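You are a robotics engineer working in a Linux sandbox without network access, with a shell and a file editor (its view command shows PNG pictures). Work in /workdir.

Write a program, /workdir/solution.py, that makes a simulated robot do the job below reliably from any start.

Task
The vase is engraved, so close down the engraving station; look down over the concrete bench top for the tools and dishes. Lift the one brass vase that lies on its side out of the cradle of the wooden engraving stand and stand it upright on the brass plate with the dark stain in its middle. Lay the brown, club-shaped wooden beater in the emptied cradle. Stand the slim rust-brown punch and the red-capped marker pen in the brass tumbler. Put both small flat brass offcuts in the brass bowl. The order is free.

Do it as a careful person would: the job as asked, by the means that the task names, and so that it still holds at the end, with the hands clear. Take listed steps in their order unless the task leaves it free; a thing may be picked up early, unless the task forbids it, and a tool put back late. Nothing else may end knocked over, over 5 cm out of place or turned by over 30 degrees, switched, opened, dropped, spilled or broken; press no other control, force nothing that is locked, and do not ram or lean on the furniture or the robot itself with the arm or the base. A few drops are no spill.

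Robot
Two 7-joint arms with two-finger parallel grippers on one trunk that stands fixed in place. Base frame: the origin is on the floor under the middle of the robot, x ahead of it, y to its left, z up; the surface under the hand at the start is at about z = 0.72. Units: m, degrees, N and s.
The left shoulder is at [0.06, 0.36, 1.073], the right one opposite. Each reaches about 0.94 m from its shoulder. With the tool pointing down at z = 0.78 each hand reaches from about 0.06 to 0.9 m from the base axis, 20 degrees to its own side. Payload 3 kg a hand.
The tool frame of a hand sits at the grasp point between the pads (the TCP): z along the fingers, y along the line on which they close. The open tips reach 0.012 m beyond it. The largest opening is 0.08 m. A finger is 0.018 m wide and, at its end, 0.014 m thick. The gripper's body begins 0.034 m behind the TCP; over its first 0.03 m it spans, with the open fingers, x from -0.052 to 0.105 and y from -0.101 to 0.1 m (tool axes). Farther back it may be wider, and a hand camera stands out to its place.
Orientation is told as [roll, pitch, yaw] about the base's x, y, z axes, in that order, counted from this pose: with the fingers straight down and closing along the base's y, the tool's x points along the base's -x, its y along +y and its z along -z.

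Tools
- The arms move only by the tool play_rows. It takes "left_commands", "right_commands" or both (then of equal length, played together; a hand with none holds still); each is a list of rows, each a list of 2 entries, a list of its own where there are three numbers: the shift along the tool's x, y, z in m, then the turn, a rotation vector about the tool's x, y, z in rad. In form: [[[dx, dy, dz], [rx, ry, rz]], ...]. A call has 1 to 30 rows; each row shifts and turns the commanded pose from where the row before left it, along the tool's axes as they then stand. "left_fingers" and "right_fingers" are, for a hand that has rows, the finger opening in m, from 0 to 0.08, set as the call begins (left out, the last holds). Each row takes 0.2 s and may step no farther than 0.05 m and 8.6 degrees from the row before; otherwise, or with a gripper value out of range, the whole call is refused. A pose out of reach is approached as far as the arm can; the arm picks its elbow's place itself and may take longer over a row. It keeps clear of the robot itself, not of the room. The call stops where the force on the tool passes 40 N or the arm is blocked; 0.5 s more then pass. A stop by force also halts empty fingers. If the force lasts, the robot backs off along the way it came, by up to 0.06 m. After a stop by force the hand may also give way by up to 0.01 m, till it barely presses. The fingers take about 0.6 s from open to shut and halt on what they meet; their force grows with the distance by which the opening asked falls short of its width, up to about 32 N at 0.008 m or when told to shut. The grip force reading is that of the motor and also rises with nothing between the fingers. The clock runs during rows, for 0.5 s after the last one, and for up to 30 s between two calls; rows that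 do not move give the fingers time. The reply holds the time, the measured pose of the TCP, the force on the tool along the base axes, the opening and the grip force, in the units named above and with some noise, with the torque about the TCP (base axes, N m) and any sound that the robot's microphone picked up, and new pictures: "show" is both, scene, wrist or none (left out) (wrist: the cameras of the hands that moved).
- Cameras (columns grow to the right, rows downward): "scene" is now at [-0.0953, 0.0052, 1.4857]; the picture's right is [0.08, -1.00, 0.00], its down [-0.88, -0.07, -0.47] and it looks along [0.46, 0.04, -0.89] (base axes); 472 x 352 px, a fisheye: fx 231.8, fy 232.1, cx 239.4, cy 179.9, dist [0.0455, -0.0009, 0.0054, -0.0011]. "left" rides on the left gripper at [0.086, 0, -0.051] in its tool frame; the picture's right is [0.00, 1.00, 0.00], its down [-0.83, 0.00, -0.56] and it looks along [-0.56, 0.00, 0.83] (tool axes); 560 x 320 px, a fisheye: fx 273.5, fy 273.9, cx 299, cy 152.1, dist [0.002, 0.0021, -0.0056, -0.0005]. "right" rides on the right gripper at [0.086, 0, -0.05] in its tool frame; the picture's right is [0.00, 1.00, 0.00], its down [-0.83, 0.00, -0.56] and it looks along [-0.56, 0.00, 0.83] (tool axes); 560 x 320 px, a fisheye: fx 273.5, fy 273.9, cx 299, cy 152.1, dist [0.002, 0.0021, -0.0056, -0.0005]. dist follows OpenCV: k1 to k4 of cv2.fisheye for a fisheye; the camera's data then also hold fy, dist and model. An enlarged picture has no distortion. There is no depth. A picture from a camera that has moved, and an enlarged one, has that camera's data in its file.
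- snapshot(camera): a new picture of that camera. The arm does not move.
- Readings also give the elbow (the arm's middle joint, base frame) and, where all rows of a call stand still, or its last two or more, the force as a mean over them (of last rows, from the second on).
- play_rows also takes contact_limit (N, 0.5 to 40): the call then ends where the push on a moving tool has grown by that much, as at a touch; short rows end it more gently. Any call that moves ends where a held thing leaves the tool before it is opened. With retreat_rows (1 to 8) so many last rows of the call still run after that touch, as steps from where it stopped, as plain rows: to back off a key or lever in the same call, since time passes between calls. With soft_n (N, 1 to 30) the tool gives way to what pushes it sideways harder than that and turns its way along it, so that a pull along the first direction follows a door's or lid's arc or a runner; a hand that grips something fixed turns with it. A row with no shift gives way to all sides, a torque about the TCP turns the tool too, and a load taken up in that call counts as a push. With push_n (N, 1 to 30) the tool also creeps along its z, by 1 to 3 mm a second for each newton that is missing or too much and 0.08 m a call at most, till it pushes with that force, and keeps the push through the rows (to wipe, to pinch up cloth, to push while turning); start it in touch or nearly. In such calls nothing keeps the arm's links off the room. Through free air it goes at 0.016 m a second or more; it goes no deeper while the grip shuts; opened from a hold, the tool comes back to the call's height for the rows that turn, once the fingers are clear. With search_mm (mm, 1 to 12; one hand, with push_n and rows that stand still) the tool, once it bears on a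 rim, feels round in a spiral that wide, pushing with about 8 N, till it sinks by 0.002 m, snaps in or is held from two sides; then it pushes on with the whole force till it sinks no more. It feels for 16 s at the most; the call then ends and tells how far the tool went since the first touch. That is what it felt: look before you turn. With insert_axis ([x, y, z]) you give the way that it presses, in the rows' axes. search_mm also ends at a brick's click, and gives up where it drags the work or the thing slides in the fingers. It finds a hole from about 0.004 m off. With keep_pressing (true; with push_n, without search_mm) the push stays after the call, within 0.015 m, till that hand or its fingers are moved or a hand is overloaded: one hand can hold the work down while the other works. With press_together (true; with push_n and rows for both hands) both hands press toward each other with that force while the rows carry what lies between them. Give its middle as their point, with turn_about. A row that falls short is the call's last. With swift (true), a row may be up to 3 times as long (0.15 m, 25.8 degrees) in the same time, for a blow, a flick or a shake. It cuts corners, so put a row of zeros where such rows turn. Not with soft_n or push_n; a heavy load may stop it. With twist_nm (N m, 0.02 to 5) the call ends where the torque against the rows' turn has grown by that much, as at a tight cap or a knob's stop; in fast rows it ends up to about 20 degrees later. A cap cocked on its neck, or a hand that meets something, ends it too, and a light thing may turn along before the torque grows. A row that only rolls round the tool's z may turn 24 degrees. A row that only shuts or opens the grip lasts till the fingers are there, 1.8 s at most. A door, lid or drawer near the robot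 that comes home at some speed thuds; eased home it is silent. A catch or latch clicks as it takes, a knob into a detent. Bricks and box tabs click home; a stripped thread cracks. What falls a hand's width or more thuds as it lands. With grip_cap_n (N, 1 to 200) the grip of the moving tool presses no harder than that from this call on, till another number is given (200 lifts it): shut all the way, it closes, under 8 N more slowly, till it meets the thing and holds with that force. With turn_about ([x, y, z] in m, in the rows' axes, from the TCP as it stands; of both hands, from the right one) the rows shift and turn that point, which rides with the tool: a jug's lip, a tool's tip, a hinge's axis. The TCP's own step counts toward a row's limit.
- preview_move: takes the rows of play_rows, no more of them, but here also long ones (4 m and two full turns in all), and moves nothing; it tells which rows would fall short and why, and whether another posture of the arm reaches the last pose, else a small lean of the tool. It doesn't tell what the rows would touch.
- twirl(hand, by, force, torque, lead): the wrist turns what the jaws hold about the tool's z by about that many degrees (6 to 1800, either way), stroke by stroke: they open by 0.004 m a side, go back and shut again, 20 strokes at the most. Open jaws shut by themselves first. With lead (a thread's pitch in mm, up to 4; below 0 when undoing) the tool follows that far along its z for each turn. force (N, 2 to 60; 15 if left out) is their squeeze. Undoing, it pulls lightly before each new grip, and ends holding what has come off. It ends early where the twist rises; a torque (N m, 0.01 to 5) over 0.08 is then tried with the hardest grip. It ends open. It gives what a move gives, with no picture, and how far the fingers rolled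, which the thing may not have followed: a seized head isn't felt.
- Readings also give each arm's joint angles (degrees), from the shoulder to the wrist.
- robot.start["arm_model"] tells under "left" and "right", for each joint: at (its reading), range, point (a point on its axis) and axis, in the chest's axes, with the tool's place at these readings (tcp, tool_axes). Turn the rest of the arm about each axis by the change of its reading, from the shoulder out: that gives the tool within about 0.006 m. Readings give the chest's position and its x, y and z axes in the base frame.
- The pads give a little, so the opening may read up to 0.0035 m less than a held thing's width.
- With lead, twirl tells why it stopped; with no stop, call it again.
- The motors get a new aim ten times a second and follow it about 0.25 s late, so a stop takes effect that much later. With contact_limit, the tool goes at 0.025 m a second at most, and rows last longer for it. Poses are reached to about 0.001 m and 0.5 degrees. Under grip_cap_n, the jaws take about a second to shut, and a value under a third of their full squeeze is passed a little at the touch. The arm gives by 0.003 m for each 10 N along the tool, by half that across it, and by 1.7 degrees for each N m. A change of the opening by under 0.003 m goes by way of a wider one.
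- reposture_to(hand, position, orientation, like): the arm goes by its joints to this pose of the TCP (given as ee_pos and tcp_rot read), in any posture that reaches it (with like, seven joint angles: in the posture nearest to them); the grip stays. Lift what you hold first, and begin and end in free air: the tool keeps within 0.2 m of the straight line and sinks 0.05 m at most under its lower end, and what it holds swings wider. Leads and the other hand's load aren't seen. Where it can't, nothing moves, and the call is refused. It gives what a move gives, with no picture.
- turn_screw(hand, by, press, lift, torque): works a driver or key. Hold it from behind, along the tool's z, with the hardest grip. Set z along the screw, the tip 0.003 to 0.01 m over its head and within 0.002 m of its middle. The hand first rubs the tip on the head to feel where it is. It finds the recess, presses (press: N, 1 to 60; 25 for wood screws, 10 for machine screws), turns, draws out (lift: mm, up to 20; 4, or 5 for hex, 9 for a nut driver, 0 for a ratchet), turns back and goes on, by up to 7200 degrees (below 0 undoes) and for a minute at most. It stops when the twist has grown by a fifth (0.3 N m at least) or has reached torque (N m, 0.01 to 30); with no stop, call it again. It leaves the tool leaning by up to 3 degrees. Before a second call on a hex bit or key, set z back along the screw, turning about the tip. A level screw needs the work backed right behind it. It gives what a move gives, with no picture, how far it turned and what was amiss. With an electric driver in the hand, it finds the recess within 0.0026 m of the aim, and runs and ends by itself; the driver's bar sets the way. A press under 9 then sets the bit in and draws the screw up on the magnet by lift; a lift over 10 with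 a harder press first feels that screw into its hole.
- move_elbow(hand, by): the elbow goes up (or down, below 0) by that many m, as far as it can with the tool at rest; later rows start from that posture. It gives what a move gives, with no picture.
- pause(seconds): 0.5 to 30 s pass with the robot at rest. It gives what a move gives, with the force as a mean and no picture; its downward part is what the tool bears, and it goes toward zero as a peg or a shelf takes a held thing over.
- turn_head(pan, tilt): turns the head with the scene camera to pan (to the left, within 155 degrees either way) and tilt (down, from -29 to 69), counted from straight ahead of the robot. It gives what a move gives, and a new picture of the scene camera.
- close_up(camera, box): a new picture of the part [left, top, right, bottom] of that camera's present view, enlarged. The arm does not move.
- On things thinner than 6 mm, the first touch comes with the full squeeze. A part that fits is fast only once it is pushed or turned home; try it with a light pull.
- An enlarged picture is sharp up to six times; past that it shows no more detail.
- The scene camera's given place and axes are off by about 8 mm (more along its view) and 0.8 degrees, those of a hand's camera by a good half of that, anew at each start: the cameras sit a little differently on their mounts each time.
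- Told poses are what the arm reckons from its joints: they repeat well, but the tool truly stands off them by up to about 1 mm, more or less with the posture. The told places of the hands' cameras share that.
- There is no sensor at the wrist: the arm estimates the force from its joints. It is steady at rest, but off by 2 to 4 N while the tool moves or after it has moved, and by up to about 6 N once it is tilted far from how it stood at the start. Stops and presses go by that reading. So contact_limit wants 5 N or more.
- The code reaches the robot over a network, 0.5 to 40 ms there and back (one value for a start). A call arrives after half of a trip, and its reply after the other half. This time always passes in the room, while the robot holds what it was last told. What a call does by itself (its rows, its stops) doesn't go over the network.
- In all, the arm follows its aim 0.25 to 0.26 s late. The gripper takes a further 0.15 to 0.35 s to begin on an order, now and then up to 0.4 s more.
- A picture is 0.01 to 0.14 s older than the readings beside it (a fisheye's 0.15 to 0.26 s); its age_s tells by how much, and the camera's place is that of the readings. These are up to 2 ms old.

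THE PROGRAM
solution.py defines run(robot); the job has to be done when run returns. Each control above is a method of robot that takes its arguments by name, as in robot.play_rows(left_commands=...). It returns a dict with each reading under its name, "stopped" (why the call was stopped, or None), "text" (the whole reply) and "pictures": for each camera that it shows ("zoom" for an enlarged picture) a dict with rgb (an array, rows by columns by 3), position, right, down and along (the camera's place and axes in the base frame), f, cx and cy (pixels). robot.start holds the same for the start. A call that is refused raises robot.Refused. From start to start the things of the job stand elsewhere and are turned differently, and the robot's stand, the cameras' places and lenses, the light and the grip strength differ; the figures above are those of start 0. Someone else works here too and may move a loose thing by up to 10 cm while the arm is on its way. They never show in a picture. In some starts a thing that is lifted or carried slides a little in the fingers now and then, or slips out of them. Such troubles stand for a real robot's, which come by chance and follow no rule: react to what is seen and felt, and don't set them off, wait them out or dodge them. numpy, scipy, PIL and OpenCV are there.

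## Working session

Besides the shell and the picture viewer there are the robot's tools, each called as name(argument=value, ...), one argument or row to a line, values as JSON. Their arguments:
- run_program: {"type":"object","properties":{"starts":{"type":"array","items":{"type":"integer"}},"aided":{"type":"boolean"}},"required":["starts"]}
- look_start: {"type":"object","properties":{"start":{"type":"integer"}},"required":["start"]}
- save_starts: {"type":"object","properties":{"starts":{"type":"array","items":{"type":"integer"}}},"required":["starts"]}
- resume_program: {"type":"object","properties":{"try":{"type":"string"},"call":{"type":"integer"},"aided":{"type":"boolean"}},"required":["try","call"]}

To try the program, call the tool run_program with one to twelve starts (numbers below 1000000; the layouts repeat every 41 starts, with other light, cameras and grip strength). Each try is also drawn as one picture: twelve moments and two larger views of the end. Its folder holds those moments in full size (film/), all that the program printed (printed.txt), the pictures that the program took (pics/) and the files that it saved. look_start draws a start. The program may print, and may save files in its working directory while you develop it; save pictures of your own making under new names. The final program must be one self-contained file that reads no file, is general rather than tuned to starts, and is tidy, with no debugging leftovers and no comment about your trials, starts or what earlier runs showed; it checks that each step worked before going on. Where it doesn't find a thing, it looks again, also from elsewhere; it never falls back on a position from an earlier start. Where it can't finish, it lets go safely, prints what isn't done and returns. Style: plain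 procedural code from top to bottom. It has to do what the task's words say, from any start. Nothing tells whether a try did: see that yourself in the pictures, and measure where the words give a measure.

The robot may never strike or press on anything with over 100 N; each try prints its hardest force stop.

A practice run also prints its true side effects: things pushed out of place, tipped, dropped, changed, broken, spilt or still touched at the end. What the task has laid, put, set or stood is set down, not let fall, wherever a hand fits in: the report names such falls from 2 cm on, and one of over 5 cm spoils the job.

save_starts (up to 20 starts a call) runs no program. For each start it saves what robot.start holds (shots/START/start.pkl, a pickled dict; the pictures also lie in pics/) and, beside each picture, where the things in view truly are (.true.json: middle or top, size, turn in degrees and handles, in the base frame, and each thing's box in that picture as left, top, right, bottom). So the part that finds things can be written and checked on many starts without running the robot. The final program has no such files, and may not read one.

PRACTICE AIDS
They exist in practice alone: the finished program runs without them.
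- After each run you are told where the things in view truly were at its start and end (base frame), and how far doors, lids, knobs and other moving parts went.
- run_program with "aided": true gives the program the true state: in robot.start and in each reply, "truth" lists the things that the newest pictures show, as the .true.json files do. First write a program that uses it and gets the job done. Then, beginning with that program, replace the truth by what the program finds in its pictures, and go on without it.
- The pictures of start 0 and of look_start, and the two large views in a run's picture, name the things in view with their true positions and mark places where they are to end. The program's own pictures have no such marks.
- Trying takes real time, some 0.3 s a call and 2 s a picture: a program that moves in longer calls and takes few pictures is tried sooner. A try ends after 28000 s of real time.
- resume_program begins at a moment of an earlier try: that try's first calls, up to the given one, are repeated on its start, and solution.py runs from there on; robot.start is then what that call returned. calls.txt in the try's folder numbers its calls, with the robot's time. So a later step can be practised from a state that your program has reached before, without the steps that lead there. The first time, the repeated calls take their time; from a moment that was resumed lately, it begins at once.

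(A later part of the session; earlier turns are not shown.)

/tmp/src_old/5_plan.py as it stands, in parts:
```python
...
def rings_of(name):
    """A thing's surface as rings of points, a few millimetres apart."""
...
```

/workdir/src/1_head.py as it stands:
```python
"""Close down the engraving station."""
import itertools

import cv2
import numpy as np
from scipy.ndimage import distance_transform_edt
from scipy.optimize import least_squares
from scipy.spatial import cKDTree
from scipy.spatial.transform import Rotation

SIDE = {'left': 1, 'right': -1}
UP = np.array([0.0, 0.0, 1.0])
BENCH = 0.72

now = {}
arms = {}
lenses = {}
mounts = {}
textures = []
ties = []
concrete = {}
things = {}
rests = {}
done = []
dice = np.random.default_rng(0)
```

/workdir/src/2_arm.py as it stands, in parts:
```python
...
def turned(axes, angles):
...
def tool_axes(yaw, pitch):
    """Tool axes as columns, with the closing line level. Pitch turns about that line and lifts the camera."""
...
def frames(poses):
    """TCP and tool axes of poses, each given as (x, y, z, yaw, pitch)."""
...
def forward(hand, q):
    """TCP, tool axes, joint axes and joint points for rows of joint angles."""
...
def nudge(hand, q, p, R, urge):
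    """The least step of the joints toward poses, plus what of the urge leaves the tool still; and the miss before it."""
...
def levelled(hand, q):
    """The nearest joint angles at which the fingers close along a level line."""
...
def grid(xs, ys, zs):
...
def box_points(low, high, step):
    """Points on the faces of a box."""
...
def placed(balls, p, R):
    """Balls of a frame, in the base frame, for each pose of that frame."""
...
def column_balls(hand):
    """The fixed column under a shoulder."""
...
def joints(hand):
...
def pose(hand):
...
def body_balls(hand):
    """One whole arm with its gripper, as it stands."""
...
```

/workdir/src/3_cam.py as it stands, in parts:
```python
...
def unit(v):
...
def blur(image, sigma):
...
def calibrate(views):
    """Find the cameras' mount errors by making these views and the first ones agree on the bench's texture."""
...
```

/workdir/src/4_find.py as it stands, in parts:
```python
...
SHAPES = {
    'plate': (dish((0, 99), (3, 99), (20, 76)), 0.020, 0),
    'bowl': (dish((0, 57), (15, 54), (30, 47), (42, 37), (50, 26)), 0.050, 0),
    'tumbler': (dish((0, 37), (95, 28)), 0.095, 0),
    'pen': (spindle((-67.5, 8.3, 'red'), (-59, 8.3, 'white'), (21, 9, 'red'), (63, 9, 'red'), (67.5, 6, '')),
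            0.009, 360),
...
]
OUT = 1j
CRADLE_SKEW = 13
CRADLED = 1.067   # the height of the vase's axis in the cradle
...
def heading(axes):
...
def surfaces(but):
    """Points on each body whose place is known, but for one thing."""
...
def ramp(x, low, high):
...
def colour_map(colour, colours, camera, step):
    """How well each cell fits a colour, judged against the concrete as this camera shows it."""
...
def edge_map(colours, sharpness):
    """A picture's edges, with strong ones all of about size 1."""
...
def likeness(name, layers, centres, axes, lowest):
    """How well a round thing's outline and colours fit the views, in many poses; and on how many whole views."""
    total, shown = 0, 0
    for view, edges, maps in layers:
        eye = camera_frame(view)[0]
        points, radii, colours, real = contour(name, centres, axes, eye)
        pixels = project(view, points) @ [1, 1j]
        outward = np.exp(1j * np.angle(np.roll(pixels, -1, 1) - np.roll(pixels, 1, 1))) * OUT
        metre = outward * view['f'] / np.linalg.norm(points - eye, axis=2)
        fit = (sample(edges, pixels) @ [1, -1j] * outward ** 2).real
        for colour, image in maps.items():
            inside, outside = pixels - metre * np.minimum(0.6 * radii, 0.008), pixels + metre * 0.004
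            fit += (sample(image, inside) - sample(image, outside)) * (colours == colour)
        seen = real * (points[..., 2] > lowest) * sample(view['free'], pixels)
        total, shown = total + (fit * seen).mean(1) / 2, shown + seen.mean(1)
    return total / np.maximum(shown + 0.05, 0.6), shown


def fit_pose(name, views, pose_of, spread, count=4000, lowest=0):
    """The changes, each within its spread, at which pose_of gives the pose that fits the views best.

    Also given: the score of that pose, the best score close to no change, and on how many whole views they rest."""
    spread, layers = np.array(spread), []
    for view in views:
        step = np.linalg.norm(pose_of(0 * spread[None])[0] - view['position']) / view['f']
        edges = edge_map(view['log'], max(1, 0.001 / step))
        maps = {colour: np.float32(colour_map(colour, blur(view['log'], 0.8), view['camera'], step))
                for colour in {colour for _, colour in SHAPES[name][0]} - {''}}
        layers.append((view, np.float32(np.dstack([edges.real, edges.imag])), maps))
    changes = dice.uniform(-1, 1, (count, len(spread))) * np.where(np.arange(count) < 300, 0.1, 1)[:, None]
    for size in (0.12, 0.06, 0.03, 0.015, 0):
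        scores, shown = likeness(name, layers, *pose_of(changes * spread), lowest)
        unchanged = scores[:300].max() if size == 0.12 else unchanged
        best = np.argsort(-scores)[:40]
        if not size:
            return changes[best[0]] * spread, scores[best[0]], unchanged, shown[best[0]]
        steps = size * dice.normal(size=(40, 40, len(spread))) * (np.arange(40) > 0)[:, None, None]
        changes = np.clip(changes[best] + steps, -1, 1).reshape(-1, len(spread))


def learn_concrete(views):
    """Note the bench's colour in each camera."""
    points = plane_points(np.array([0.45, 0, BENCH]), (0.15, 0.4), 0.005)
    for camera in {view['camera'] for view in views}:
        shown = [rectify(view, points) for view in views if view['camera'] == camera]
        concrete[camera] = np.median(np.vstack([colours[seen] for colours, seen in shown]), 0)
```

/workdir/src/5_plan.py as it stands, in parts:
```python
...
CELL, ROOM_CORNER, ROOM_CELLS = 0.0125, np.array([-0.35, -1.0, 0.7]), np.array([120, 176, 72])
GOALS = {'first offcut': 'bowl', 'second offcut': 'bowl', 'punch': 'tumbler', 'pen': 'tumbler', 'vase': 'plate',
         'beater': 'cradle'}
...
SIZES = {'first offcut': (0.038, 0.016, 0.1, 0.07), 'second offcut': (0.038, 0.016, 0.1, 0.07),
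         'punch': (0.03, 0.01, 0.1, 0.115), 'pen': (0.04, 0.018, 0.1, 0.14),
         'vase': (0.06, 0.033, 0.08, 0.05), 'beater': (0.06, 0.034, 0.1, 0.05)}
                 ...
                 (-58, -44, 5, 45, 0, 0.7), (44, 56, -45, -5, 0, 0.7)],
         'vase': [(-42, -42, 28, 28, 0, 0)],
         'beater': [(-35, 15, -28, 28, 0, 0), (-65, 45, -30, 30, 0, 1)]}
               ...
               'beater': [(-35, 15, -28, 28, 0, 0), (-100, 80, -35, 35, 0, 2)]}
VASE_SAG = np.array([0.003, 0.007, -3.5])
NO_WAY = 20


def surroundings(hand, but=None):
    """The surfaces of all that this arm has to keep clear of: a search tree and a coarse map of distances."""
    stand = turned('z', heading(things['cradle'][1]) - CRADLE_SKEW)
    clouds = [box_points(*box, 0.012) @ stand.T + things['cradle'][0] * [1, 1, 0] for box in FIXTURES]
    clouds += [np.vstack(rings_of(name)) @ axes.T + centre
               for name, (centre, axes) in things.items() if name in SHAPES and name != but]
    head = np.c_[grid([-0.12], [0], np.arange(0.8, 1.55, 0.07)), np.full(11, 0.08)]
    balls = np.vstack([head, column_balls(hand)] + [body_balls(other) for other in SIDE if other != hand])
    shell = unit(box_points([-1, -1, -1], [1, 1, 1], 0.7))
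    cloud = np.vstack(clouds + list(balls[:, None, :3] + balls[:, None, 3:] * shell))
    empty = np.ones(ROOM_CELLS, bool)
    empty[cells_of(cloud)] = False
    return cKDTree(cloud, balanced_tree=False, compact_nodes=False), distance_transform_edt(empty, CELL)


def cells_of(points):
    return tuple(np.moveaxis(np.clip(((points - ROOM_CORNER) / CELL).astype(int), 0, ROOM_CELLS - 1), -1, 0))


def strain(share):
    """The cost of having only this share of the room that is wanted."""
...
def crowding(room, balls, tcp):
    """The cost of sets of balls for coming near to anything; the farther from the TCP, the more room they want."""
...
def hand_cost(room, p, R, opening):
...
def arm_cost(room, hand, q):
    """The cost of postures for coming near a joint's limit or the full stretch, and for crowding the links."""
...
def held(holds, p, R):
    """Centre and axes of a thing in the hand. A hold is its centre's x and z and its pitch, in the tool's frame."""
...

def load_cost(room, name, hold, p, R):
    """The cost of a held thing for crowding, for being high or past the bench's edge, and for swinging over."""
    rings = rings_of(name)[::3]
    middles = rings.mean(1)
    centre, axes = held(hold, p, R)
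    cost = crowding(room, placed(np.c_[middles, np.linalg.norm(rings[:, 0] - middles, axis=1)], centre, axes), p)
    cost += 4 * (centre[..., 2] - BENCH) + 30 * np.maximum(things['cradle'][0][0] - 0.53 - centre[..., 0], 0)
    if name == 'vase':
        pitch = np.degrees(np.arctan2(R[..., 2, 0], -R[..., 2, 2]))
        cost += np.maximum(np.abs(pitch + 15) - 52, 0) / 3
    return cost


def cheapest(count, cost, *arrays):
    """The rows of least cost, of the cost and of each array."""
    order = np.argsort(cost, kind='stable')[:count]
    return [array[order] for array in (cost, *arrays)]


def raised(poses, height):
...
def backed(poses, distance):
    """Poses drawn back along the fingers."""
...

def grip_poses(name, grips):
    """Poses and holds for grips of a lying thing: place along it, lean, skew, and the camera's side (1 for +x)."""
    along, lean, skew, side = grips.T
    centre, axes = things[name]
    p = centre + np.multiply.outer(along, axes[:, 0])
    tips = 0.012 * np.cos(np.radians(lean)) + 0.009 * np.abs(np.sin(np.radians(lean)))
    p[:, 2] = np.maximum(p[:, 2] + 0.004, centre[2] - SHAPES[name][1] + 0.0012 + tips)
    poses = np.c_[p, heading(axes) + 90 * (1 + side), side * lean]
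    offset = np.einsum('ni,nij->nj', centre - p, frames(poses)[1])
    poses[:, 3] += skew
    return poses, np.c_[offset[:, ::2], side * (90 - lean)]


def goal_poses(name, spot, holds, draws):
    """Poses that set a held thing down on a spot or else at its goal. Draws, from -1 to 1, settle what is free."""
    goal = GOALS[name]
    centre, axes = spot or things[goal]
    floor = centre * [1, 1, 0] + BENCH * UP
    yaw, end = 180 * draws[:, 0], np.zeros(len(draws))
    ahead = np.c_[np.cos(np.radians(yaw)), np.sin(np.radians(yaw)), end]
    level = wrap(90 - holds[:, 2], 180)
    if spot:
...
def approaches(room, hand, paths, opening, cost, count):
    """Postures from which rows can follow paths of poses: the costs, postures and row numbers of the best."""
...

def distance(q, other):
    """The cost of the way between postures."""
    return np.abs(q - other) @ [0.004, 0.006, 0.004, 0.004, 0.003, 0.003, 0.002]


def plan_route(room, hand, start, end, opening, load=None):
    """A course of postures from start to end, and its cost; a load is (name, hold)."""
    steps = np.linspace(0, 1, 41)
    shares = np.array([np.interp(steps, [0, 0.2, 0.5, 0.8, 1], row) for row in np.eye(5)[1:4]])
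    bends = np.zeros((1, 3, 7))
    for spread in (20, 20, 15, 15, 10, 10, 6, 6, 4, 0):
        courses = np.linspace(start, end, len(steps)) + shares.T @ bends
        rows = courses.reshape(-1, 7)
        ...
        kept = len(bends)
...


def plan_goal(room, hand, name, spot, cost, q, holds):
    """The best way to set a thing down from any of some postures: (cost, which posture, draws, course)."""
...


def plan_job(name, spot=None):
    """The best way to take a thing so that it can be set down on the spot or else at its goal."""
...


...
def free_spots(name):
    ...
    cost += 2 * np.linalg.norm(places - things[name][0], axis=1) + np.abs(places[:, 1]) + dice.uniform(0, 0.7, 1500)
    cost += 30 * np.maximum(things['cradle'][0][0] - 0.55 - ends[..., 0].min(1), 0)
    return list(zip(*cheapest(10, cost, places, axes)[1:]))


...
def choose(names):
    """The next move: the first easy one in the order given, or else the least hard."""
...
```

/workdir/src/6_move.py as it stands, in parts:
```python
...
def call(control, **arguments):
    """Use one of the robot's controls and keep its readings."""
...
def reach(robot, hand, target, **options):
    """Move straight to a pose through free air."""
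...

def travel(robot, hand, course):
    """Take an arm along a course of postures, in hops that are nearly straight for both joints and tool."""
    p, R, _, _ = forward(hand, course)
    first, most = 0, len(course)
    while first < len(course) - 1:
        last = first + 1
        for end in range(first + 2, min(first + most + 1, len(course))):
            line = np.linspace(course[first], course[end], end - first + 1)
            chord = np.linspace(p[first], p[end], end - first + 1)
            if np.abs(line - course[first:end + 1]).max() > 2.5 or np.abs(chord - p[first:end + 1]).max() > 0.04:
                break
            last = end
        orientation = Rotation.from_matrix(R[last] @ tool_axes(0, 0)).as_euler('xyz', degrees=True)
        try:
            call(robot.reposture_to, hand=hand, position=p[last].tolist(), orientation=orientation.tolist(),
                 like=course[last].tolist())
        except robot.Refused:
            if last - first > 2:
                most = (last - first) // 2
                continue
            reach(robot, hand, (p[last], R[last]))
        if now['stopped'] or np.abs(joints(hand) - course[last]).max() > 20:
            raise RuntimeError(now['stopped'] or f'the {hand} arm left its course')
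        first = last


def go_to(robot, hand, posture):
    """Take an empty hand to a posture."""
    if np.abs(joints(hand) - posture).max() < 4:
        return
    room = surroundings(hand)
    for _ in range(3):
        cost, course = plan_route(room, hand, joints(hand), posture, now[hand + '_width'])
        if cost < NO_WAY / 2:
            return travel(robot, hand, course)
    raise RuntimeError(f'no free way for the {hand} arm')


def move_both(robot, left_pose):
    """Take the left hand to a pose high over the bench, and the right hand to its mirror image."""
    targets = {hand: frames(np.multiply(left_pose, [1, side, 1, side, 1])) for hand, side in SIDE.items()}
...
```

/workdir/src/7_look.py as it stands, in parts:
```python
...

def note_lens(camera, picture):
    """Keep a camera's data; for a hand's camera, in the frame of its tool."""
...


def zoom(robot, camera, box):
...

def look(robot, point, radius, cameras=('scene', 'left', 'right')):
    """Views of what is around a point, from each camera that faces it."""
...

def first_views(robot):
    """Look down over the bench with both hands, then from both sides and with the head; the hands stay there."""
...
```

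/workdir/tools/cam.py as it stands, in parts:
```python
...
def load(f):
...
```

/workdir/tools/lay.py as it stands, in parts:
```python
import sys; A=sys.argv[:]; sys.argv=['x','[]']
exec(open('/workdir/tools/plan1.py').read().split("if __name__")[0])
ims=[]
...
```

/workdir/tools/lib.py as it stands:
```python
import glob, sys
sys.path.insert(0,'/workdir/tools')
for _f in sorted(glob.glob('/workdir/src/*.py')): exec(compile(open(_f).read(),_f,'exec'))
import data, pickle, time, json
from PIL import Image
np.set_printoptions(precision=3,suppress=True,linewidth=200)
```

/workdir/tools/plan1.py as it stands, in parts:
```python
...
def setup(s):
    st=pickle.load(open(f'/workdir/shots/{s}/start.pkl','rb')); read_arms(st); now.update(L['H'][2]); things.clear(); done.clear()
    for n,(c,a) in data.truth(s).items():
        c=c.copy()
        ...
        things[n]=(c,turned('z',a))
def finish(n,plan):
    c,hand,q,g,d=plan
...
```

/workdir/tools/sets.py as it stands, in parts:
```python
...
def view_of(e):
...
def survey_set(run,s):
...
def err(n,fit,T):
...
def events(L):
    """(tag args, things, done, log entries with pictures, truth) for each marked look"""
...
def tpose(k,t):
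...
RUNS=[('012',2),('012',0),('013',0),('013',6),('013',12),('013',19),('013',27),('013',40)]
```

```bash
cd /workdir && python3 - <<'E'
s=open('src/5_plan.py').read()
old=s[s.index('def surroundings'):s.index('def cells_of')]
s=s.replace(old,'''def surroundings(hand, but=None):
    """All that this arm has to keep clear of, with the other one at rest: a search tree and a coarse distance map."""
    head = np.c_[grid([-0.12], [0], np.arange(0.8, 1.55, 0.07)), np.full(11, 0.08)]
    balls = np.vstack([head, column_balls(hand)] + [rests[other]['balls'] for other in SIDE if other != hand])
    shell = unit(box_points([-1, -1, -1], [1, 1, 1], 0.7))
    cloud = np.vstack(surfaces(but) + list(balls[:, None, :3] + balls[:, None, 3:] * shell))
    empty = np.ones(ROOM_CELLS, bool)
    empty[cells_of(cloud)] = False
    return cKDTree(cloud, balanced_tree=False, compact_nodes=False), distance_transform_edt(empty, CELL)


''')
old=s[s.index('def load_cost'):s.index('def cheapest')]
s=s.replace(old,'''def load_costs(room, name, hold, p, R):
    """The cost of a held thing for crowding or swinging over, and that for the harm it would do if it fell."""
    rings = rings_of(name)[::3]
    middles = rings.mean(1)
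    centre, axes = held(hold, p, R)
    balls = placed(np.c_[middles, np.linalg.norm(rings[:, 0] - middles, axis=1)], centre, axes)
    cost = crowding(room, balls, p)
    if name == 'vase':
        pitch = np.degrees(np.arctan2(R[..., 2, 0], -R[..., 2, 2]))
        cost += np.maximum(np.abs(pitch + 20) - 52, 0) / 3
    harm = 6 * np.maximum(centre[..., 2] - 0.83, 0) + 40 * np.maximum(bench_edge() + 0.08 - centre[..., 0], 0)
    for dish in {'tumbler', 'bowl'} & set(things):
        harm += 1.5 * ramp(np.linalg.norm(balls[..., :2] - things[dish][0][:2], axis=-1).min(-1), 0.12, 0.05)
    return cost, harm


def bench_edge():
    return things['cradle'][0][0] - 0.59


''')
old=s[s.index('def plan_route'):s.index('def plan_goal')]
s=s.replace(old,'''def route_costs(room, hand, corners, count, opening, load):
    """Courses of so many evenly spaced postures through sets of corners, with their whole costs and their dangers."""
    sweeps = np.linalg.norm(np.diff(corners, axis=1, prepend=corners[:, :1]) * LEVERS, axis=2).cumsum(1)
    along = np.linspace(0, sweeps[:, -1], count).T
    rows = np.vstack([np.transpose([np.interp(at, sweep, angles) for angles in route.T])
                      for at, sweep, route in zip(along, sweeps, corners)])
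    if load and load[0] in ('vase', 'beater'):
        rows = levelled(hand, rows)
    p, R, _, _ = forward(hand, rows)
    cost, harm = load_costs(room, *load, p, R) if load else (0 * p[:, 2], ramp(p[:, 2], 0.92, 0.8))
    costs = np.reshape([arm_cost(room, hand, rows), hand_cost(room, p, R, opening), cost], (3, -1, count))
    unavoidable = np.maximum(costs[..., :1] * ramp(along, 0.2, 0.08), costs[..., -1:] * ramp(along[:, ::-1], 0.2, 0.08))
    courses = rows.reshape(-1, count, 7)
    steps = np.linalg.norm(np.diff(courses, axis=1) * LEVERS, axis=2)
    danger = (costs - unavoidable).max(2).sum(0) + strain(3 * steps.mean(1) / steps.max(1).clip(1e-6))
    return danger + steps.sum(1) * (0.5 + (0.2 * costs.sum(0) + 0.5 * harm.reshape(-1, count)).mean(1)), danger, courses


def plan_route(room, hand, start, end, opening, load=None, enough=0.6):
    """A course of postures from start to end, after its cost and its danger; a load is (name, hold)."""
    corners = np.linspace(start, end, 5)
    p, R, _, _ = forward(hand, corners[1:4])
    lift = nudge(hand, corners[1:4], p + 0.01 * UP, R, np.zeros((3, 7)))[0] - corners[1:4]
    corners = corners[None]
    for spread in (20, 20, 15, 15, 10, 10, 8, 6, 5, 4, 3, 0):
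        cost, danger, courses = route_costs(room, hand, corners, 140, opening, load)
        cost, danger, courses, corners = cheapest(5, cost, danger, courses, corners)
        if danger[0] < enough or not spread:
            return cost[0], danger[0], courses[0]
        trials = corners[np.arange(140) % len(corners)]
        noise = dice.normal(size=(140, 4, 8)) * dice.uniform(0, spread, (140, 1, 1))
        noise = noise[:, :3] * 0.7 + noise[:, 3:] * 0.7
        trials[:, 1:4] += noise[..., :7] * dice.uniform(0, 1, (140, 1, 1)) + noise[..., 7:] * lift.clip(-3, 3)
        corners = np.vstack([corners, cheapest(7, route_costs(room, hand, trials, 32, opening, load)[0], trials)[1]])


''')
old=s[s.index('def plan_goal'):s.index('def plan_job')]
s=s.replace(old,'''def plan_goal(room, hand, name, spot, cost, q, holds, thorough=False):
    """The best way to set a thing down from any of some postures: (cost, which posture, draws, course)."""
    _, width, _, drop = SIZES[name]
    which, draws = np.arange(2400) % len(q), dice.uniform(-1, 1, (2400, 3))
    poses = goal_poses(name, spot, holds[which], draws)
    paths = np.stack([raised(poses, drop), raised(poses, drop / 2), poses, backed(poses, 0.07)], 1)
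    cost = cost[which] + 0.4 * np.abs(draws[:, 1:]).sum(1) * (GOALS[name] in ('bowl', 'cradle'))
    cost, ends, index = approaches(room, hand, paths, width + 0.014, cost, 300)
    least = cost + 0.8 * np.linalg.norm((ends - q[which[index]]) * LEVERS, axis=1)
    best = np.inf, 0, None, None
    for least, cost, end, i in zip(*cheapest(6 if thorough else 3, least, cost, ends, index)):
        if least + (0 if thorough else 1.5) < min(best[0], NO_WAY):
            way, _, course = plan_route(room, hand, q[which[i]], end, width, (name, holds[which[i]]), 0 if thorough else 1)
            best = min(best, (cost + way, which[i], draws[i], course), key=lambda plan: plan[0])
    return best


''')
s=s.replace(s[s.index('def distance('):s.index('def route_costs')],'')
s=s.replace("NO_WAY = 20\n","NO_WAY = 20\nLEVERS = np.radians([0.55, 0.55, 0.45, 0.45, 0.25, 0.3, 0.16])   # about how far a degree of each joint moves the hand\n")
s=s.replace("'vase': [(-42, -42, 28, 28, 0, 0)]","'vase': [(-43, -43, 25, 25, 0, 0)]")
s=s.replace("p[:, 2] = np.maximum(p[:, 2] + 0.004, centre[2] - SHAPES[name][1] + 0.0012 + tips)","p[:, 2] = np.maximum(p[:, 2], centre[2] - 0.8 * SHAPES[name][1] + 0.0006 + tips)")
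s=s.replace("things['cradle'][0][0] - 0.55 - ends","bench_edge() + 0.04 - ends")
open('src/5_plan.py','w').write(s)
s=open('tools/plan1.py').read()
s=s[:s.index('def finish')].replace("    for n,(c,a)","    for h in SIDE: rests[h]=dict(posture=joints(h),balls=body_balls(h))\n    for n,(c,a)")
open('tools/plan1.py','w').write(s)
E
cat > tools/plan3.py <<'E'
exec(open('/workdir/tools/plan1.py').read())
for s in eval(sys.argv[1]):
    setup(s); out=[]; t=time.time()
    for k in range(12):
        todo=[n for n in GOALS if n not in done and (n!='beater' or 'vase' in done)]
        if not todo: break
        m=choose(todo)
        if m['cost']>NO_WAY: out.append('STUCK '+str(todo)); break
        n,g,hand=m['name'],m['grip'],m['hand']
        hold=grip_poses(n,g[None])[1]
        c,_,d,course=plan_goal(surroundings(hand,n),hand,n,m['spot'],np.zeros(1),m['posture'][None],hold,True)
        if c>NO_WAY: out.append('NOGOAL '+n); break
        things[n]=held(hold[0],*frames(goal_poses(n,m['spot'],hold,d[None])[0]))
        if not m['spot']: done.append(n)
        p=forward(hand,course)[0]
        out.append('%s%s %.1f/%.1f %s z%.2f l%.1f'%(n[:4],'>SPOT' if m['spot'] else '',m['cost'],c,hand[0],p[:,2].max(),np.linalg.norm(np.diff(p,axis=0),axis=1).sum()))
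    print(s,' | '.join(out),round(time.time()-t),flush=True)
E
export OMP_NUM_THREADS=1 OPENBLAS_NUM_THREADS=1; python3 tools/plan3.py "[27,0,12]" > /tmp/f0 2>&1 & python3 tools/plan3.py "[6,19,40]" > /tmp/f1 2>&1; wait; cat /tmp/f0 /tmp/f1
```

```text
27 firs 1.1/0.9 l z0.84 l0.3 | seco 1.9/1.5 r z0.86 l0.2 | punc>SPOT 0.6/0.3 r z0.85 l0.1 | punc 1.3/1.1 r z0.95 l0.4 | pen>SPOT 4.6/2.1 l z1.19 l1.1 | pen 1.4/0.8 r z0.98 l0.3 | vase 5.1/4.4 l z1.20 l1.0 | beat>SPOT 11.5/2.5 l z1.22 l1.4 | beat 4.4/1.1 l z1.12 l1.0 209
0 firs 1.1/0.9 l z0.84 l0.2 | seco 1.7/1.3 l z0.83 l0.4 | punc>SPOT 1.0/0.5 r z0.85 l0.1 | punc 1.3/0.7 l z0.95 l0.4 | pen 5.7/2.1 r z0.98 l0.3 | vase 2.4/1.4 l z1.15 l0.9 | beat>SPOT 5.0/0.9 l z0.84 l0.2 | beat 3.0/1.4 l z1.11 l0.7 106
12 firs 1.9/0.9 l z0.84 l0.3 | seco 1.3/1.0 l z0.83 l0.4 | punc 2.6/0.7 r z0.95 l0.4 | pen 1.1/0.7 r z0.99 l0.4 | vase 4.5/2.9 l z1.15 l0.9 | beat 4.2/2.0 l z1.11 l0.7 80
6 firs 1.2/0.9 l z0.83 l0.3 | seco 1.5/1.0 l z0.84 l0.5 | punc>SPOT 1.7/0.4 r z0.85 l0.1 | punc 1.3/0.8 r z0.95 l0.4 | pen 3.6/1.0 r z0.99 l0.5 | vase 5.8/5.3 l z1.16 l1.1 | beat 2.7/1.3 l z1.11 l0.8 85
19 firs 2.9/1.0 r z0.84 l0.2 | seco 1.4/1.1 l z0.84 l0.4 | punc 2.8/0.9 r z0.95 l0.3 | pen 2.1/0.7 l z0.99 l0.4 | vase 3.8/3.1 l z1.22 l0.8 | beat 4.8/3.1 l z1.11 l0.8 65
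40 firs>SPOT 4.6/0.9 l z0.84 l0.2 | firs 1.0/0.8 l z0.84 l0.2 | seco 2.8/2.3 r z0.88 l0.4 | punc>SPOT 1.8/0.5 r z0.85 l0.2 | punc 2.2/0.8 l z0.95 l0.4 | pen 4.8/1.6 l z0.99 l0.4 | vase 2.4/1.6 l z1.15 l0.7 | beat 2.9/1.3 l z1.11 l0.9 90
```

```bash
cd /workdir && python3 - <<'E'
s=open('src/4_find.py').read()
s=s.replace("OUT = 1j\n","").replace("outward = np.exp(1j * np.angle(np.roll(pixels, -1, 1) - np.roll(pixels, 1, 1))) * OUT","outward = 1j * np.exp(1j * np.angle(np.roll(pixels, -1, 1) - np.roll(pixels, 1, 1)))")
old=s[s.index('def fit_pose'):s.index('def learn_concrete')]
s=s.replace(old,'''def fit_pose(name, views, pose_of, spread, doubt, lowest=0):
    """The changes, each within its spread, for which pose_of gives the pose that fits the views best.

    Doubt is the score that a change by a whole spread has to gain. Also given: the score, and the views it rests on."""
    spread, layers = np.array(spread), []
    for view in views:
        step = np.linalg.norm(pose_of(0 * spread[None])[0] - view['position']) / view['f']
        edges = edge_map(view['log'], max(1, 0.001 / step))
        maps = {colour: np.float32(colour_map(colour, blur(view['log'], 0.8), view['camera'], step))
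                for colour in {colour for _, colour in SHAPES[name][0]} - {''}}
        layers.append((view, np.float32(np.dstack([edges.real, edges.imag])), maps))
    changes = dice.uniform(-1, 1, (24000, len(spread))) * dice.choice([0.2, 0.5, 1, 1], (24000, 1))
    for size in (0.12, 0.08, 0.05, 0.03, 0.015, 0):
        scores, shown = likeness(name, layers, *pose_of(changes * spread), lowest)
        best = np.argsort(doubt * np.linalg.norm(changes, axis=1) - scores)[:50]
        if not size:
            return changes[best[0]] * spread, scores[best[0]], shown[best[0]]
        steps = size * dice.normal(size=(40, 50, len(spread))) * (np.arange(40) > 0)[:, None, None]
        changes = np.clip(changes[best] + steps, -1, 1).reshape(-1, len(spread))


''')
open('src/4_find.py','w').write(s)
s=open('src/5_plan.py').read()
old=s[s.index('def grip_poses'):s.index('def goal_poses')]
s=s.replace(old,'''def grip_poses(name, grips):
    """Poses and holds for grips of a lying thing: place along it, lean, skew, and the camera's side (1 for +x)."""
    along, lean, skew, side = grips.T
    centre, axes = things[name]
    p = centre + np.multiply.outer(along, axes[:, 0])
    if name != 'vase':
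        tips = 0.012 * np.cos(np.radians(lean)) + 0.009 * np.abs(np.sin(np.radians(lean)))
        p[:, 2] += np.maximum(0.004, 0.0006 + tips - 0.8 * SHAPES[name][1])
    poses = np.c_[p, heading(axes) + 90 * (1 + side), side * (lean + np.degrees(np.arcsin(axes[2, 0])))]
    offset = np.einsum('ni,nij->nj', centre - p, frames(poses)[1])
    poses[:, 3] += skew
    return poses, np.c_[offset[:, ::2], side * (90 - lean)]


''')
s=s.replace("VASE_SAG = np.array([0.003, 0.007, -3.5])","VASE_SAG = np.array([0.002, 0.006, -3.5])")
open('src/5_plan.py','w').write(s)

s=open('src/6_move.py').read()
old=s[s.index('def travel'):s.index('def move_both')]
s=s.replace(old,'''def travel(robot, hand, course):
    """Take an arm along a course of postures, in hops that are nearly straight for both joints and tool."""
    p, R, _, _ = forward(hand, course)
    first, most = 0, len(course)
    while first < len(course) - 1:
        last = first + 1
        for end in range(first + 2, min(first + most + 1, len(course))):
            line, chord = (np.linspace(some[first], some[end], end - first + 1) for some in (course, p))
            astray = np.linalg.norm((line - course[first:end + 1]) * LEVERS, axis=1).max()
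            if astray > 0.012 or np.abs(chord - p[first:end + 1]).max() > 0.04:
                break
            last = end
        orientation = Rotation.from_matrix(R[last] @ tool_axes(0, 0)).as_euler('xyz', degrees=True)
        try:
            call(robot.reposture_to, hand=hand, position=p[last].tolist(), orientation=orientation.tolist(),
                 like=course[last].tolist())
        except robot.Refused:
            if last - first > 6:
                most = (last - first) // 2
                continue
            reach(robot, hand, (p[last], R[last]))
        if now['stopped'] or np.abs(joints(hand) - course[last]).max() > 20:
            raise RuntimeError(now['stopped'] or f'the {hand} arm left its course')
        first = last


def go_to(robot, hand, posture):
    """Take an empty hand to a posture."""
    if np.abs(joints(hand) - posture).max() < 5:
        return
    room = surroundings(hand)
    for most in (2, 4, 7, 10):
        _, danger, course = plan_route(room, hand, joints(hand), posture, now[hand + '_width'])
        if danger < most:
            return travel(robot, hand, course)
    raise RuntimeError(f'there is no free way for the {hand} arm')


def park(robot, but=None):
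    for hand in rests:
        if hand != but:
            go_to(robot, hand, rests[hand]['posture'])


''')
open('src/6_move.py','w').write(s)

s=open('src/7_look.py').read()
s=s.replace("cameras=('scene', 'left', 'right')","cameras=CAMERAS")
s=s.replace("def note_lens","""# Poses of the left hand, mirrored for the right one: to look over the bench, and to rest and watch from the side.
VIEWPOINTS = [[0.45, 0.3, 1.22, 0, 34], [0.5, 0.2, 1.3, -15, 5], [0.55, 0.48, 1.25, -30, 25]]
REST = [0.33, 0.62, 1.25, -72, -3]
# The least score that counts as having found a thing; they are looked for in this order.
SURE = {'vase': 0.33, 'plate': 0.45, 'bowl': 0.6, 'tumbler': 0.55, 'beater': 0.48, 'pen': 0.5,
        'first offcut': 0.45, 'second offcut': 0.45, 'punch': 0.62}


def note_lens""",1)
s=s[:s.index('def first_views')]+'''def locate(name, views, origin, half, more_views=()):
    """Look for a thing on a level plane and note where it is; what is in it goes along. Tell whether it was found."""
    score, place, angle, shown = search(name, views, origin, half, more_views)
    if score < SURE[name] or shown < 0.7:
        return False
    for other in done:
        if GOALS[other] == name:
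            things[other] = things[other][0] + place - things[name][0], things[other][1]
    things[name] = place, turned('z', angle)
    return True


def relocate(name, views, shift, turn, lowest=0):
    """Look for a round thing close to its noted pose, and note the one that fits. Tell whether it was found."""
    centre, axes = things[name]

    def pose_of(changes):
        return centre + changes[:, :3], axes @ turned('yz', changes[:, 3:])

    change, score, _ = fit_pose(name, views, pose_of, [shift] * 3 + [turn] * 2, 0.05, lowest)
    if score > 0.3:
        things[name] = tuple(part[0] for part in pose_of(change[None]))
    return score > 0.3


def locate_in_cradle(views):
    """Look for the vase at the cradle's height, lying with its foot away from the robot. The cradle is under it."""
    fits = []
    for y in np.arange(-0.3, 0.6, 0.2):
        (x, dy, angle), score, _ = fit_pose('vase', views, lambda changes: (
            [0.82, y, CRADLED] + changes * [1, 1, 0], turned('z', changes[:, 2:])), (0.14, 0.13, 40), 0)
        fits.append((score, [0.82 + x, y + dy, CRADLED], angle))
    score, place, angle = max(fits)
    if score > SURE['vase']:
        things['vase'] = np.array(place), turned('z', angle)
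        things.setdefault('cradle', things['vase'])
    return score > SURE['vase']


def in_place(name, views):
    """Tell whether a thing is seen at its goal, about as it was left there."""
    goal = GOALS[name]
    if goal == 'bowl':
        return search(name, views, things[goal][0] - 0.036 * UP, (0.02, 0.02))[0] > 0.25
    if not relocate(name, views, 0.025, 18, BENCH + 0.075 * (goal == 'tumbler')):
        return False
    centre, axes = things[name]
    off, upright = np.linalg.norm((centre - things[goal][0])[:2]), abs(axes[2, 0])
    return off < 0.07 and upright < 0.4 if goal == 'cradle' else off < 0.04 and upright > (0.98 if goal == 'plate' else 0.8)


def survey(robot, viewpoint):
    """Look over the bench with both hands and the head, and find all things; the hands end at rest."""
    cradle_area = np.array([0.82, 0.12, CRADLED]), 0.33
    raised_views = look(robot, *cradle_area, SIDE)
    move_both(robot, viewpoint)
    views = [zoom(robot, hand, [149, 2, 449, 302]) for hand in SIDE]
    move_both(robot, REST)
    rests.update({hand: dict(posture=joints(hand), balls=body_balls(hand)) for hand in SIDE})
    side_views = [zoom(robot, hand, [189, 22, 409, 242]) for hand in SIDE]
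    note_lens('scene', call(robot.turn_head, pan=0, tilt=48)['pictures']['scene'])
    views.append(zoom(robot, 'scene', [139, 70, 339, 270]))
    raised_views += look(robot, *cradle_area, ['scene'])
    calibrate(views + side_views)
    learn_concrete(views + side_views)
    for name in SURE:
        if name in ('vase', 'beater') and name in done:
            if in_place(name, raised_views + (views + side_views) * (name == 'vase')):
                continue
            unsure.add(name)
        elif name == 'vase' and locate_in_cradle(raised_views):
            continue
        if locate(name, views, np.array([0.5, 0, BENCH + SHAPES[name][1]]), (0.34, 0.72), side_views) and name in done:
            done.remove(name)


def look_around(robot, hand, point, but=None):
    """Look at a place close to a hand and find the loose things there anew. Give the views and what was found."""
    views = look(robot, point, 0.2)
    if len(ties) < 70:
        calibrate([view for view in views if view['camera'] == hand])
    near = [name for name in SURE if name in things and name not in done + [but]
            and np.linalg.norm(things[name][0] - point) < 0.28]
    found = [name for name in near if (name == 'vase' and relocate(name, views, 0.02, 10))
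             or locate(name, views, things[name][0], (0.125, 0.125))]
    return views, found


def slid(hold, changes):
    """Holds after the thing has slid along and across its axis and then turned about the TCP."""
    along, across, turn = changes.T
    centre = (hold[0] + 1j * hold[1] + (along + 1j * across) * 1j * np.exp(-1j * np.radians(hold[2])))
    centre = centre * np.exp(-1j * np.radians(turn))
    return np.c_[centre.real, centre.imag, hold[2] + turn]


def measure_hold(name, hand, hold, views):
    """How a round thing sits in the fingers now."""
    change, score, _ = fit_pose(name, views, lambda changes: held(slid(hold, changes), *pose(hand)), (0.04, 0.016, 40), 0.25)
    return slid(hold, change[None])[0] if score > 0.3 else hold
'''
open('src/7_look.py','w').write(s)
s=open('src/1_head.py').read().replace("done = []\n","done = []\nunsure = set()\n")
open('src/1_head.py','w').write(s)
E
cat > /tmp/c.py <<'E'
exec(open('/workdir/tools/sets.py').read())
_fp=fit_pose; last=[]
def fit_pose(*a): r=_fp(*a); last[:]=r; return r
_se=search
def search(*a): r=_se(*a); last[:]=r; return r
for run,s in RUNS[2:][int(sys.argv[1])::2]+RUNS[:1]*int(sys.argv[1]):
    st,S,V,T,L=survey_set(run,s); r=calibrate(V); learn_concrete(V); print(s)
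    for a,th,dn,P,TR in events(L):
        if a[0] in('survey','again'): continue
        things.clear(); things.update(th); done[:]=dn; views=[view_of(e) for e in P]; n=a[1]; t=TR[n]; t0=time.time()
        if a[0]=='around':
            if len(ties)<40: calibrate([min(views,key=lambda v:np.linalg.norm(v['position']-th[a[1]][0]))])
            if n=='vase': ok=relocate(n,views,0.02,10); print('  around vase %.2f/%.1f'%tuple(last[1:]),((things[n][0]-t['centre'])*1000).round(1),last[0][3:].round(1))
            if n=='beater' and 'vase' in dn and TR['tumbler']['tilt']>50: break
        elif a[0]=='goal':
            _,n,hand,hold,spot=a; p,R=pose(hand); o=''
            if 'offcut' not in n:
                for off in ([0,0,0],dice.uniform(-1,1,3)*[.015,.008,20]):
                    h=measure_hold(n,hand,slid(hold,np.array([off]))[0],views); c,ax=held(h,p,R); e=(c-t['centre'])@R*1000
                    o+=' %.2f/%.1f e %4.1f %4.1f dp %2.0f |'%(*last[1:],e[0],e[2],h[2]-hold[2])
            things[n]=held(hold,p,R); g=GOALS[n]
            if not spot and g!='cradle':
                locate(g,views,things[g][0],(0.125,0.125)); o+=' '+err(g,last,tpose(g,TR[g]))
                if g=='bowl': in_place(n,views); o+=' empty? %.2f'%last[0]
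            print('  goal',n[:4],'S' if spot else ' ',o,round(time.time()-t0),flush=True)
        elif n in dn:
            ok=in_place(n,views); print('  after',n[:4],ok,'%.2f/%.1f'%((last[0],last[3]) if 'off' in n else tuple(last[1:])),((things[n][0]-t['centre'])*1000).round(0),round(time.time()-t0),flush=True)
E
export OMP_NUM_THREADS=1 OPENBLAS_NUM_THREADS=1; python3 /tmp/c.py 0 > /tmp/f0 2>&1 & python3 /tmp/c.py 1 > /tmp/f1 2>&1; wait; cat /tmp/f0 /tmp/f1
```

```text
0
  goal firs    bowl 0.74/2.1  0.1  1.6  0 empty? 0.20 1
  after firs False 0.11/0.5 [-2.  0.  1.] 0
  goal seco    bowl 0.80/2.1  0.2  0.5  0 empty? 0.20 1
  after seco False 0.16/0.4 [ 2.  3. -5.] 1
  goal punc S  0.65/1.1 e  0.1 -0.6 dp  0 | 0.67/1.0 e  1.4 -2.4 dp  3 | 5
  goal punc    0.65/2.1 e -1.2  0.7 dp -1 | 0.66/2.0 e -3.7  0.4 dp -0 | tumb 0.77/1.4 -0.8 -1.6  0 5
  after punc True 0.66/1.1 [ 2. -1. -2.] 2
  goal pen S  0.67/1.2 e -0.9 -1.4 dp  1 | 0.68/1.2 e -0.1  2.1 dp -3 | 5
  goal pen    0.61/1.7 e -0.6  0.6 dp -0 | 0.59/1.8 e -0.8  1.0 dp  1 | tumb 0.70/1.5 -0.7 -1.0  0 5
  after pen True 0.64/1.4 [-1. -0. -0.] 2
  around vase 0.57/1.4 [ 0.5  0.6 -2.7] [0.5 0.4]
  goal vase    0.46/1.5 e  2.9  1.9 dp  2 | 0.46/1.5 e  3.1  2.1 dp  2 | plat 0.78/1.7 -1.3 -0.1  0 4
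  after vase True 0.55/2.0 [ 1. -0. -5.] 2
  goal beat S  0.58/1.6 e -1.3 -0.3 dp  1 | 0.58/1.6 e -1.4 -0.2 dp  1 | 5
  goal beat    0.63/0.7 e -3.4 -4.9 dp  5 | 0.63/0.7 e -3.6 -4.9 dp  5 | 5
  after beat True 0.75/1.8 [-7. -2. -1.] 2
12
  goal firs    bowl 0.80/1.7 -1.2 -1.2  0 empty? 0.10 1
  after firs False 0.08/0.2 [-1.  0.  1.] 0
  goal seco    bowl 0.80/1.8  0.1  1.7  0 empty? 0.13 0
  after seco False 0.10/0.3 [ 0.  1. -7.] 0
  goal punc    0.49/1.3 e -1.9 -0.7 dp -3 | 0.48/1.3 e -1.3 -1.1 dp -4 | tumb 0.78/1.9 -1.7  0.9  0 5
  after punc True 0.79/0.8 [-0.  1.  1.] 2
  goal pen    0.46/1.2 e  0.2 -1.3 dp -0 | 0.48/1.2 e  0.8 -1.6 dp -0 | tumb 0.73/1.7 -1.0 -0.0  0 5
  after pen True 0.83/1.1 [-1.  1.  0.] 2
  around vase 0.58/1.5 [ 0.8 -0.2 -0.3] [-0.1  0.8]
  goal vase S  0.66/1.1 e -0.4 -1.3 dp -3 | 0.62/1.1 e  1.5 -3.5 dp -5 | 4
  around vase 0.65/1.8 [-0.2  0.8 -1.8] [-2.2  0.6]
27
  goal firs    bowl 0.83/1.8 -1.7  3.1  0 empty? 0.08 1
  after firs False 0.12/0.5 [ 2. -0.  1.] 1
  goal seco    bowl 0.83/1.9 -0.9  0.2  0 empty? 0.09 1
  after seco False 0.09/0.4 [-1.  0. -7.] 1
  goal punc S  0.68/1.3 e -1.9  0.1 dp -8 | 0.67/1.4 e -1.4  2.1 dp -6 | 5
  goal punc    0.64/1.9 e  0.3  1.2 dp -0 | 0.63/1.9 e -0.1  2.2 dp  1 | tumb 0.74/1.5 -2.6 -1.7  0 5
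  after punc True 0.49/1.2 [ 0. -1. -2.] 2
  goal pen S  0.65/1.3 e  0.5  0.7 dp -0 | 0.65/1.3 e  0.4  0.8 dp -0 | 5
  goal pen    0.59/1.6 e  1.8  0.1 dp  0 | 0.59/1.6 e  2.5  0.2 dp -1 | tumb 0.68/1.5 -2.7 -1.9  0 5
  after pen True 0.58/1.1 [-2.  0.  0.] 2
  around vase 0.55/1.4 [-0.5  0.2 -3.6] [-0.6  0.6]
  goal vase    0.50/0.9 e  4.2  2.3 dp -7 | 0.50/0.9 e  3.7  2.1 dp -6 | plat 0.69/1.0 -3.8 -0.6  0 4
  after vase True 0.55/1.3 [-0. -3. -5.] 2
  goal beat S  0.75/0.9 e  1.2 -0.6 dp  0 | 0.76/0.8 e -2.5 -3.2 dp -0 | 5
6
  goal firs    bowl 0.83/2.1  0.8 -3.1  0 empty? 0.09 1
  after firs False 0.13/0.4 [-1.  1.  1.] 1
  goal seco    bowl 0.84/2.0  0.7 -2.8  0 empty? 0.06 1
  after seco False 0.14/0.4 [ 1.  1. -7.] 0
  goal punc S  0.78/1.7 e -0.4  0.4 dp -0 | 0.78/1.6 e -1.8  1.0 dp  1 | 5
  goal punc    0.73/2.0 e -2.6  0.3 dp -1 | 0.73/1.9 e -7.9 -1.7 dp  0 | tumb 0.73/1.5 -0.1  0.4  0 4
  after punc True 0.58/1.2 [-1. -2.  1.] 2
  goal pen S  0.67/1.3 e -1.4 -0.5 dp  0 | 0.66/1.3 e -2.2 -0.2 dp -1 | 5
  goal pen    0.59/1.6 e -1.9  0.2 dp -0 | 0.58/1.6 e -0.9  1.5 dp  2 | tumb 0.66/1.6 -0.3 -0.0  0 5
  after pen True 0.58/1.2 [-1. -0.  4.] 2
  around vase 0.58/1.2 [-2.7 -1.   2.2] [0.9 0.5]
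  goal vase    0.54/0.8 e -0.5 -3.8 dp  1 | 0.54/0.9 e -2.1 -0.1 dp -2 | plat 0.77/0.9 -0.5 -2.2  0 5
  after vase True 0.60/1.3 [-1. -1. -0.] 3
  goal beat    0.64/0.7 e  1.4 -0.6 dp  3 | 0.64/0.7 e  4.2  0.6 dp  4 | 5
  after beat True 0.73/1.6 [-6. -2.  2.] 2
19
  goal firs    bowl 0.91/2.4  0.3 -0.4  0 empty? 0.14 1
  after firs False 0.14/0.4 [ 0. -0.  1.] 0
  goal seco    bowl 0.91/2.5  0.7 -0.4  0 empty? 0.18 1
  after seco False 0.13/0.4 [-1.  1. -7.] 0
  goal punc    0.79/1.4 e  0.8 -1.3 dp  2 | 0.79/1.4 e  0.7 -1.3 dp  1 | tumb 0.78/1.6 -1.1  0.4  0 5
  after punc True 0.44/1.2 [-1. -1.  0.] 2
  goal pen    0.65/1.8 e -0.4  0.1 dp  0 | 0.65/1.8 e -0.2  0.6 dp  0 | tumb 0.75/1.8 -1.0  0.5  0 5
  after pen True 0.79/1.4 [ 1.  2. -2.] 2
40
  goal firs    bowl 0.85/1.8 -0.8 -0.3  0 empty? 0.10 1
  after firs False 0.10/0.4 [ 1. -2.  1.] 1
  goal seco    bowl 0.94/2.1 -0.4 -0.4  0 empty? 0.09 1
  after seco False 0.10/0.3 [-1. -1. -7.] 0
  goal pen    0.44/1.7 e  0.8 -0.5 dp  1 | 0.45/1.7 e  0.8 -1.1 dp -1 | tumb 0.77/1.4 -2.0 -0.3  0 5
  after pen True 0.58/1.4 [-1. -0.  0.] 2
  goal punc S  0.67/1.1 e -0.9 -0.1 dp  0 | 0.67/1.1 e -1.5 -0.8 dp -1 | 5
  around vase 0.52/1.5 [ 0.4  0.1 -0.3] [-1.6  0.9]
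  goal vase    0.48/1.3 e -0.6  2.0 dp  0 | 0.49/1.3 e -0.3  1.8 dp  0 | plat 0.76/1.7 -2.4 -1.8  0 5
  after vase True 0.57/2.0 [ 0. -0. -4.] 2
  goal punc    0.73/1.4 e  3.1  1.3 dp  1 | 0.72/1.4 e  3.1  1.3 dp  1 | tumb 0.59/1.0 -2.9 -1.0  0 4
  after punc True 0.66/0.8 [-2.  1. -2.] 2
  goal beat    0.52/0.6 e -4.6 -3.0 dp  3 | 0.51/0.6 e -4.6 -2.8 dp  3 | 3
  after beat True 0.59/1.6 [-3. -1. -4.] 1
2
  goal firs    bowl 0.87/2.4 -0.2 -1.1  0 empty? 0.15 1
  after firs False 0.20/0.7 [2. 2. 1.] 1
  goal seco    bowl 0.89/2.3 -0.4 -1.2  0 empty? 0.17 1
  after seco False 0.19/0.6 [ 4.  1. -7.] 1
  goal punc    0.46/0.8 e  1.1  0.0 dp  0 | 0.45/0.7 e 11.0 19.5 dp 23 | tumb 0.76/0.9  0.2 -1.3  0 5
  after punc True 0.64/0.7 [ 2. -5. -2.] 2
  goal pen    0.61/1.1 e  0.8  0.2 dp  1 | 0.63/1.2 e -0.6  1.4 dp -1 | tumb 0.77/0.8  0.2 -0.9  0 5
  after pen True 0.82/1.0 [0. 4. 1.] 2
  around vase 0.57/1.9 [ 0.2 -1.4  0.1] [0.4 0.4]
  goal vase    0.52/1.4 e  1.0 -1.0 dp -4 | 0.50/1.4 e -4.0 -0.0 dp -6 | plat 0.75/1.6 -2.0  0.4  0 4
  after vase True 0.54/2.0 [ 2. -3. -4.] 2
  goal beat    0.73/1.1 e  1.9 -0.2 dp -0 | 0.73/1.1 e  1.9 -0.5 dp -0 | 4
  after beat True 0.63/2.3 [0. 1. 3.] 2
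```

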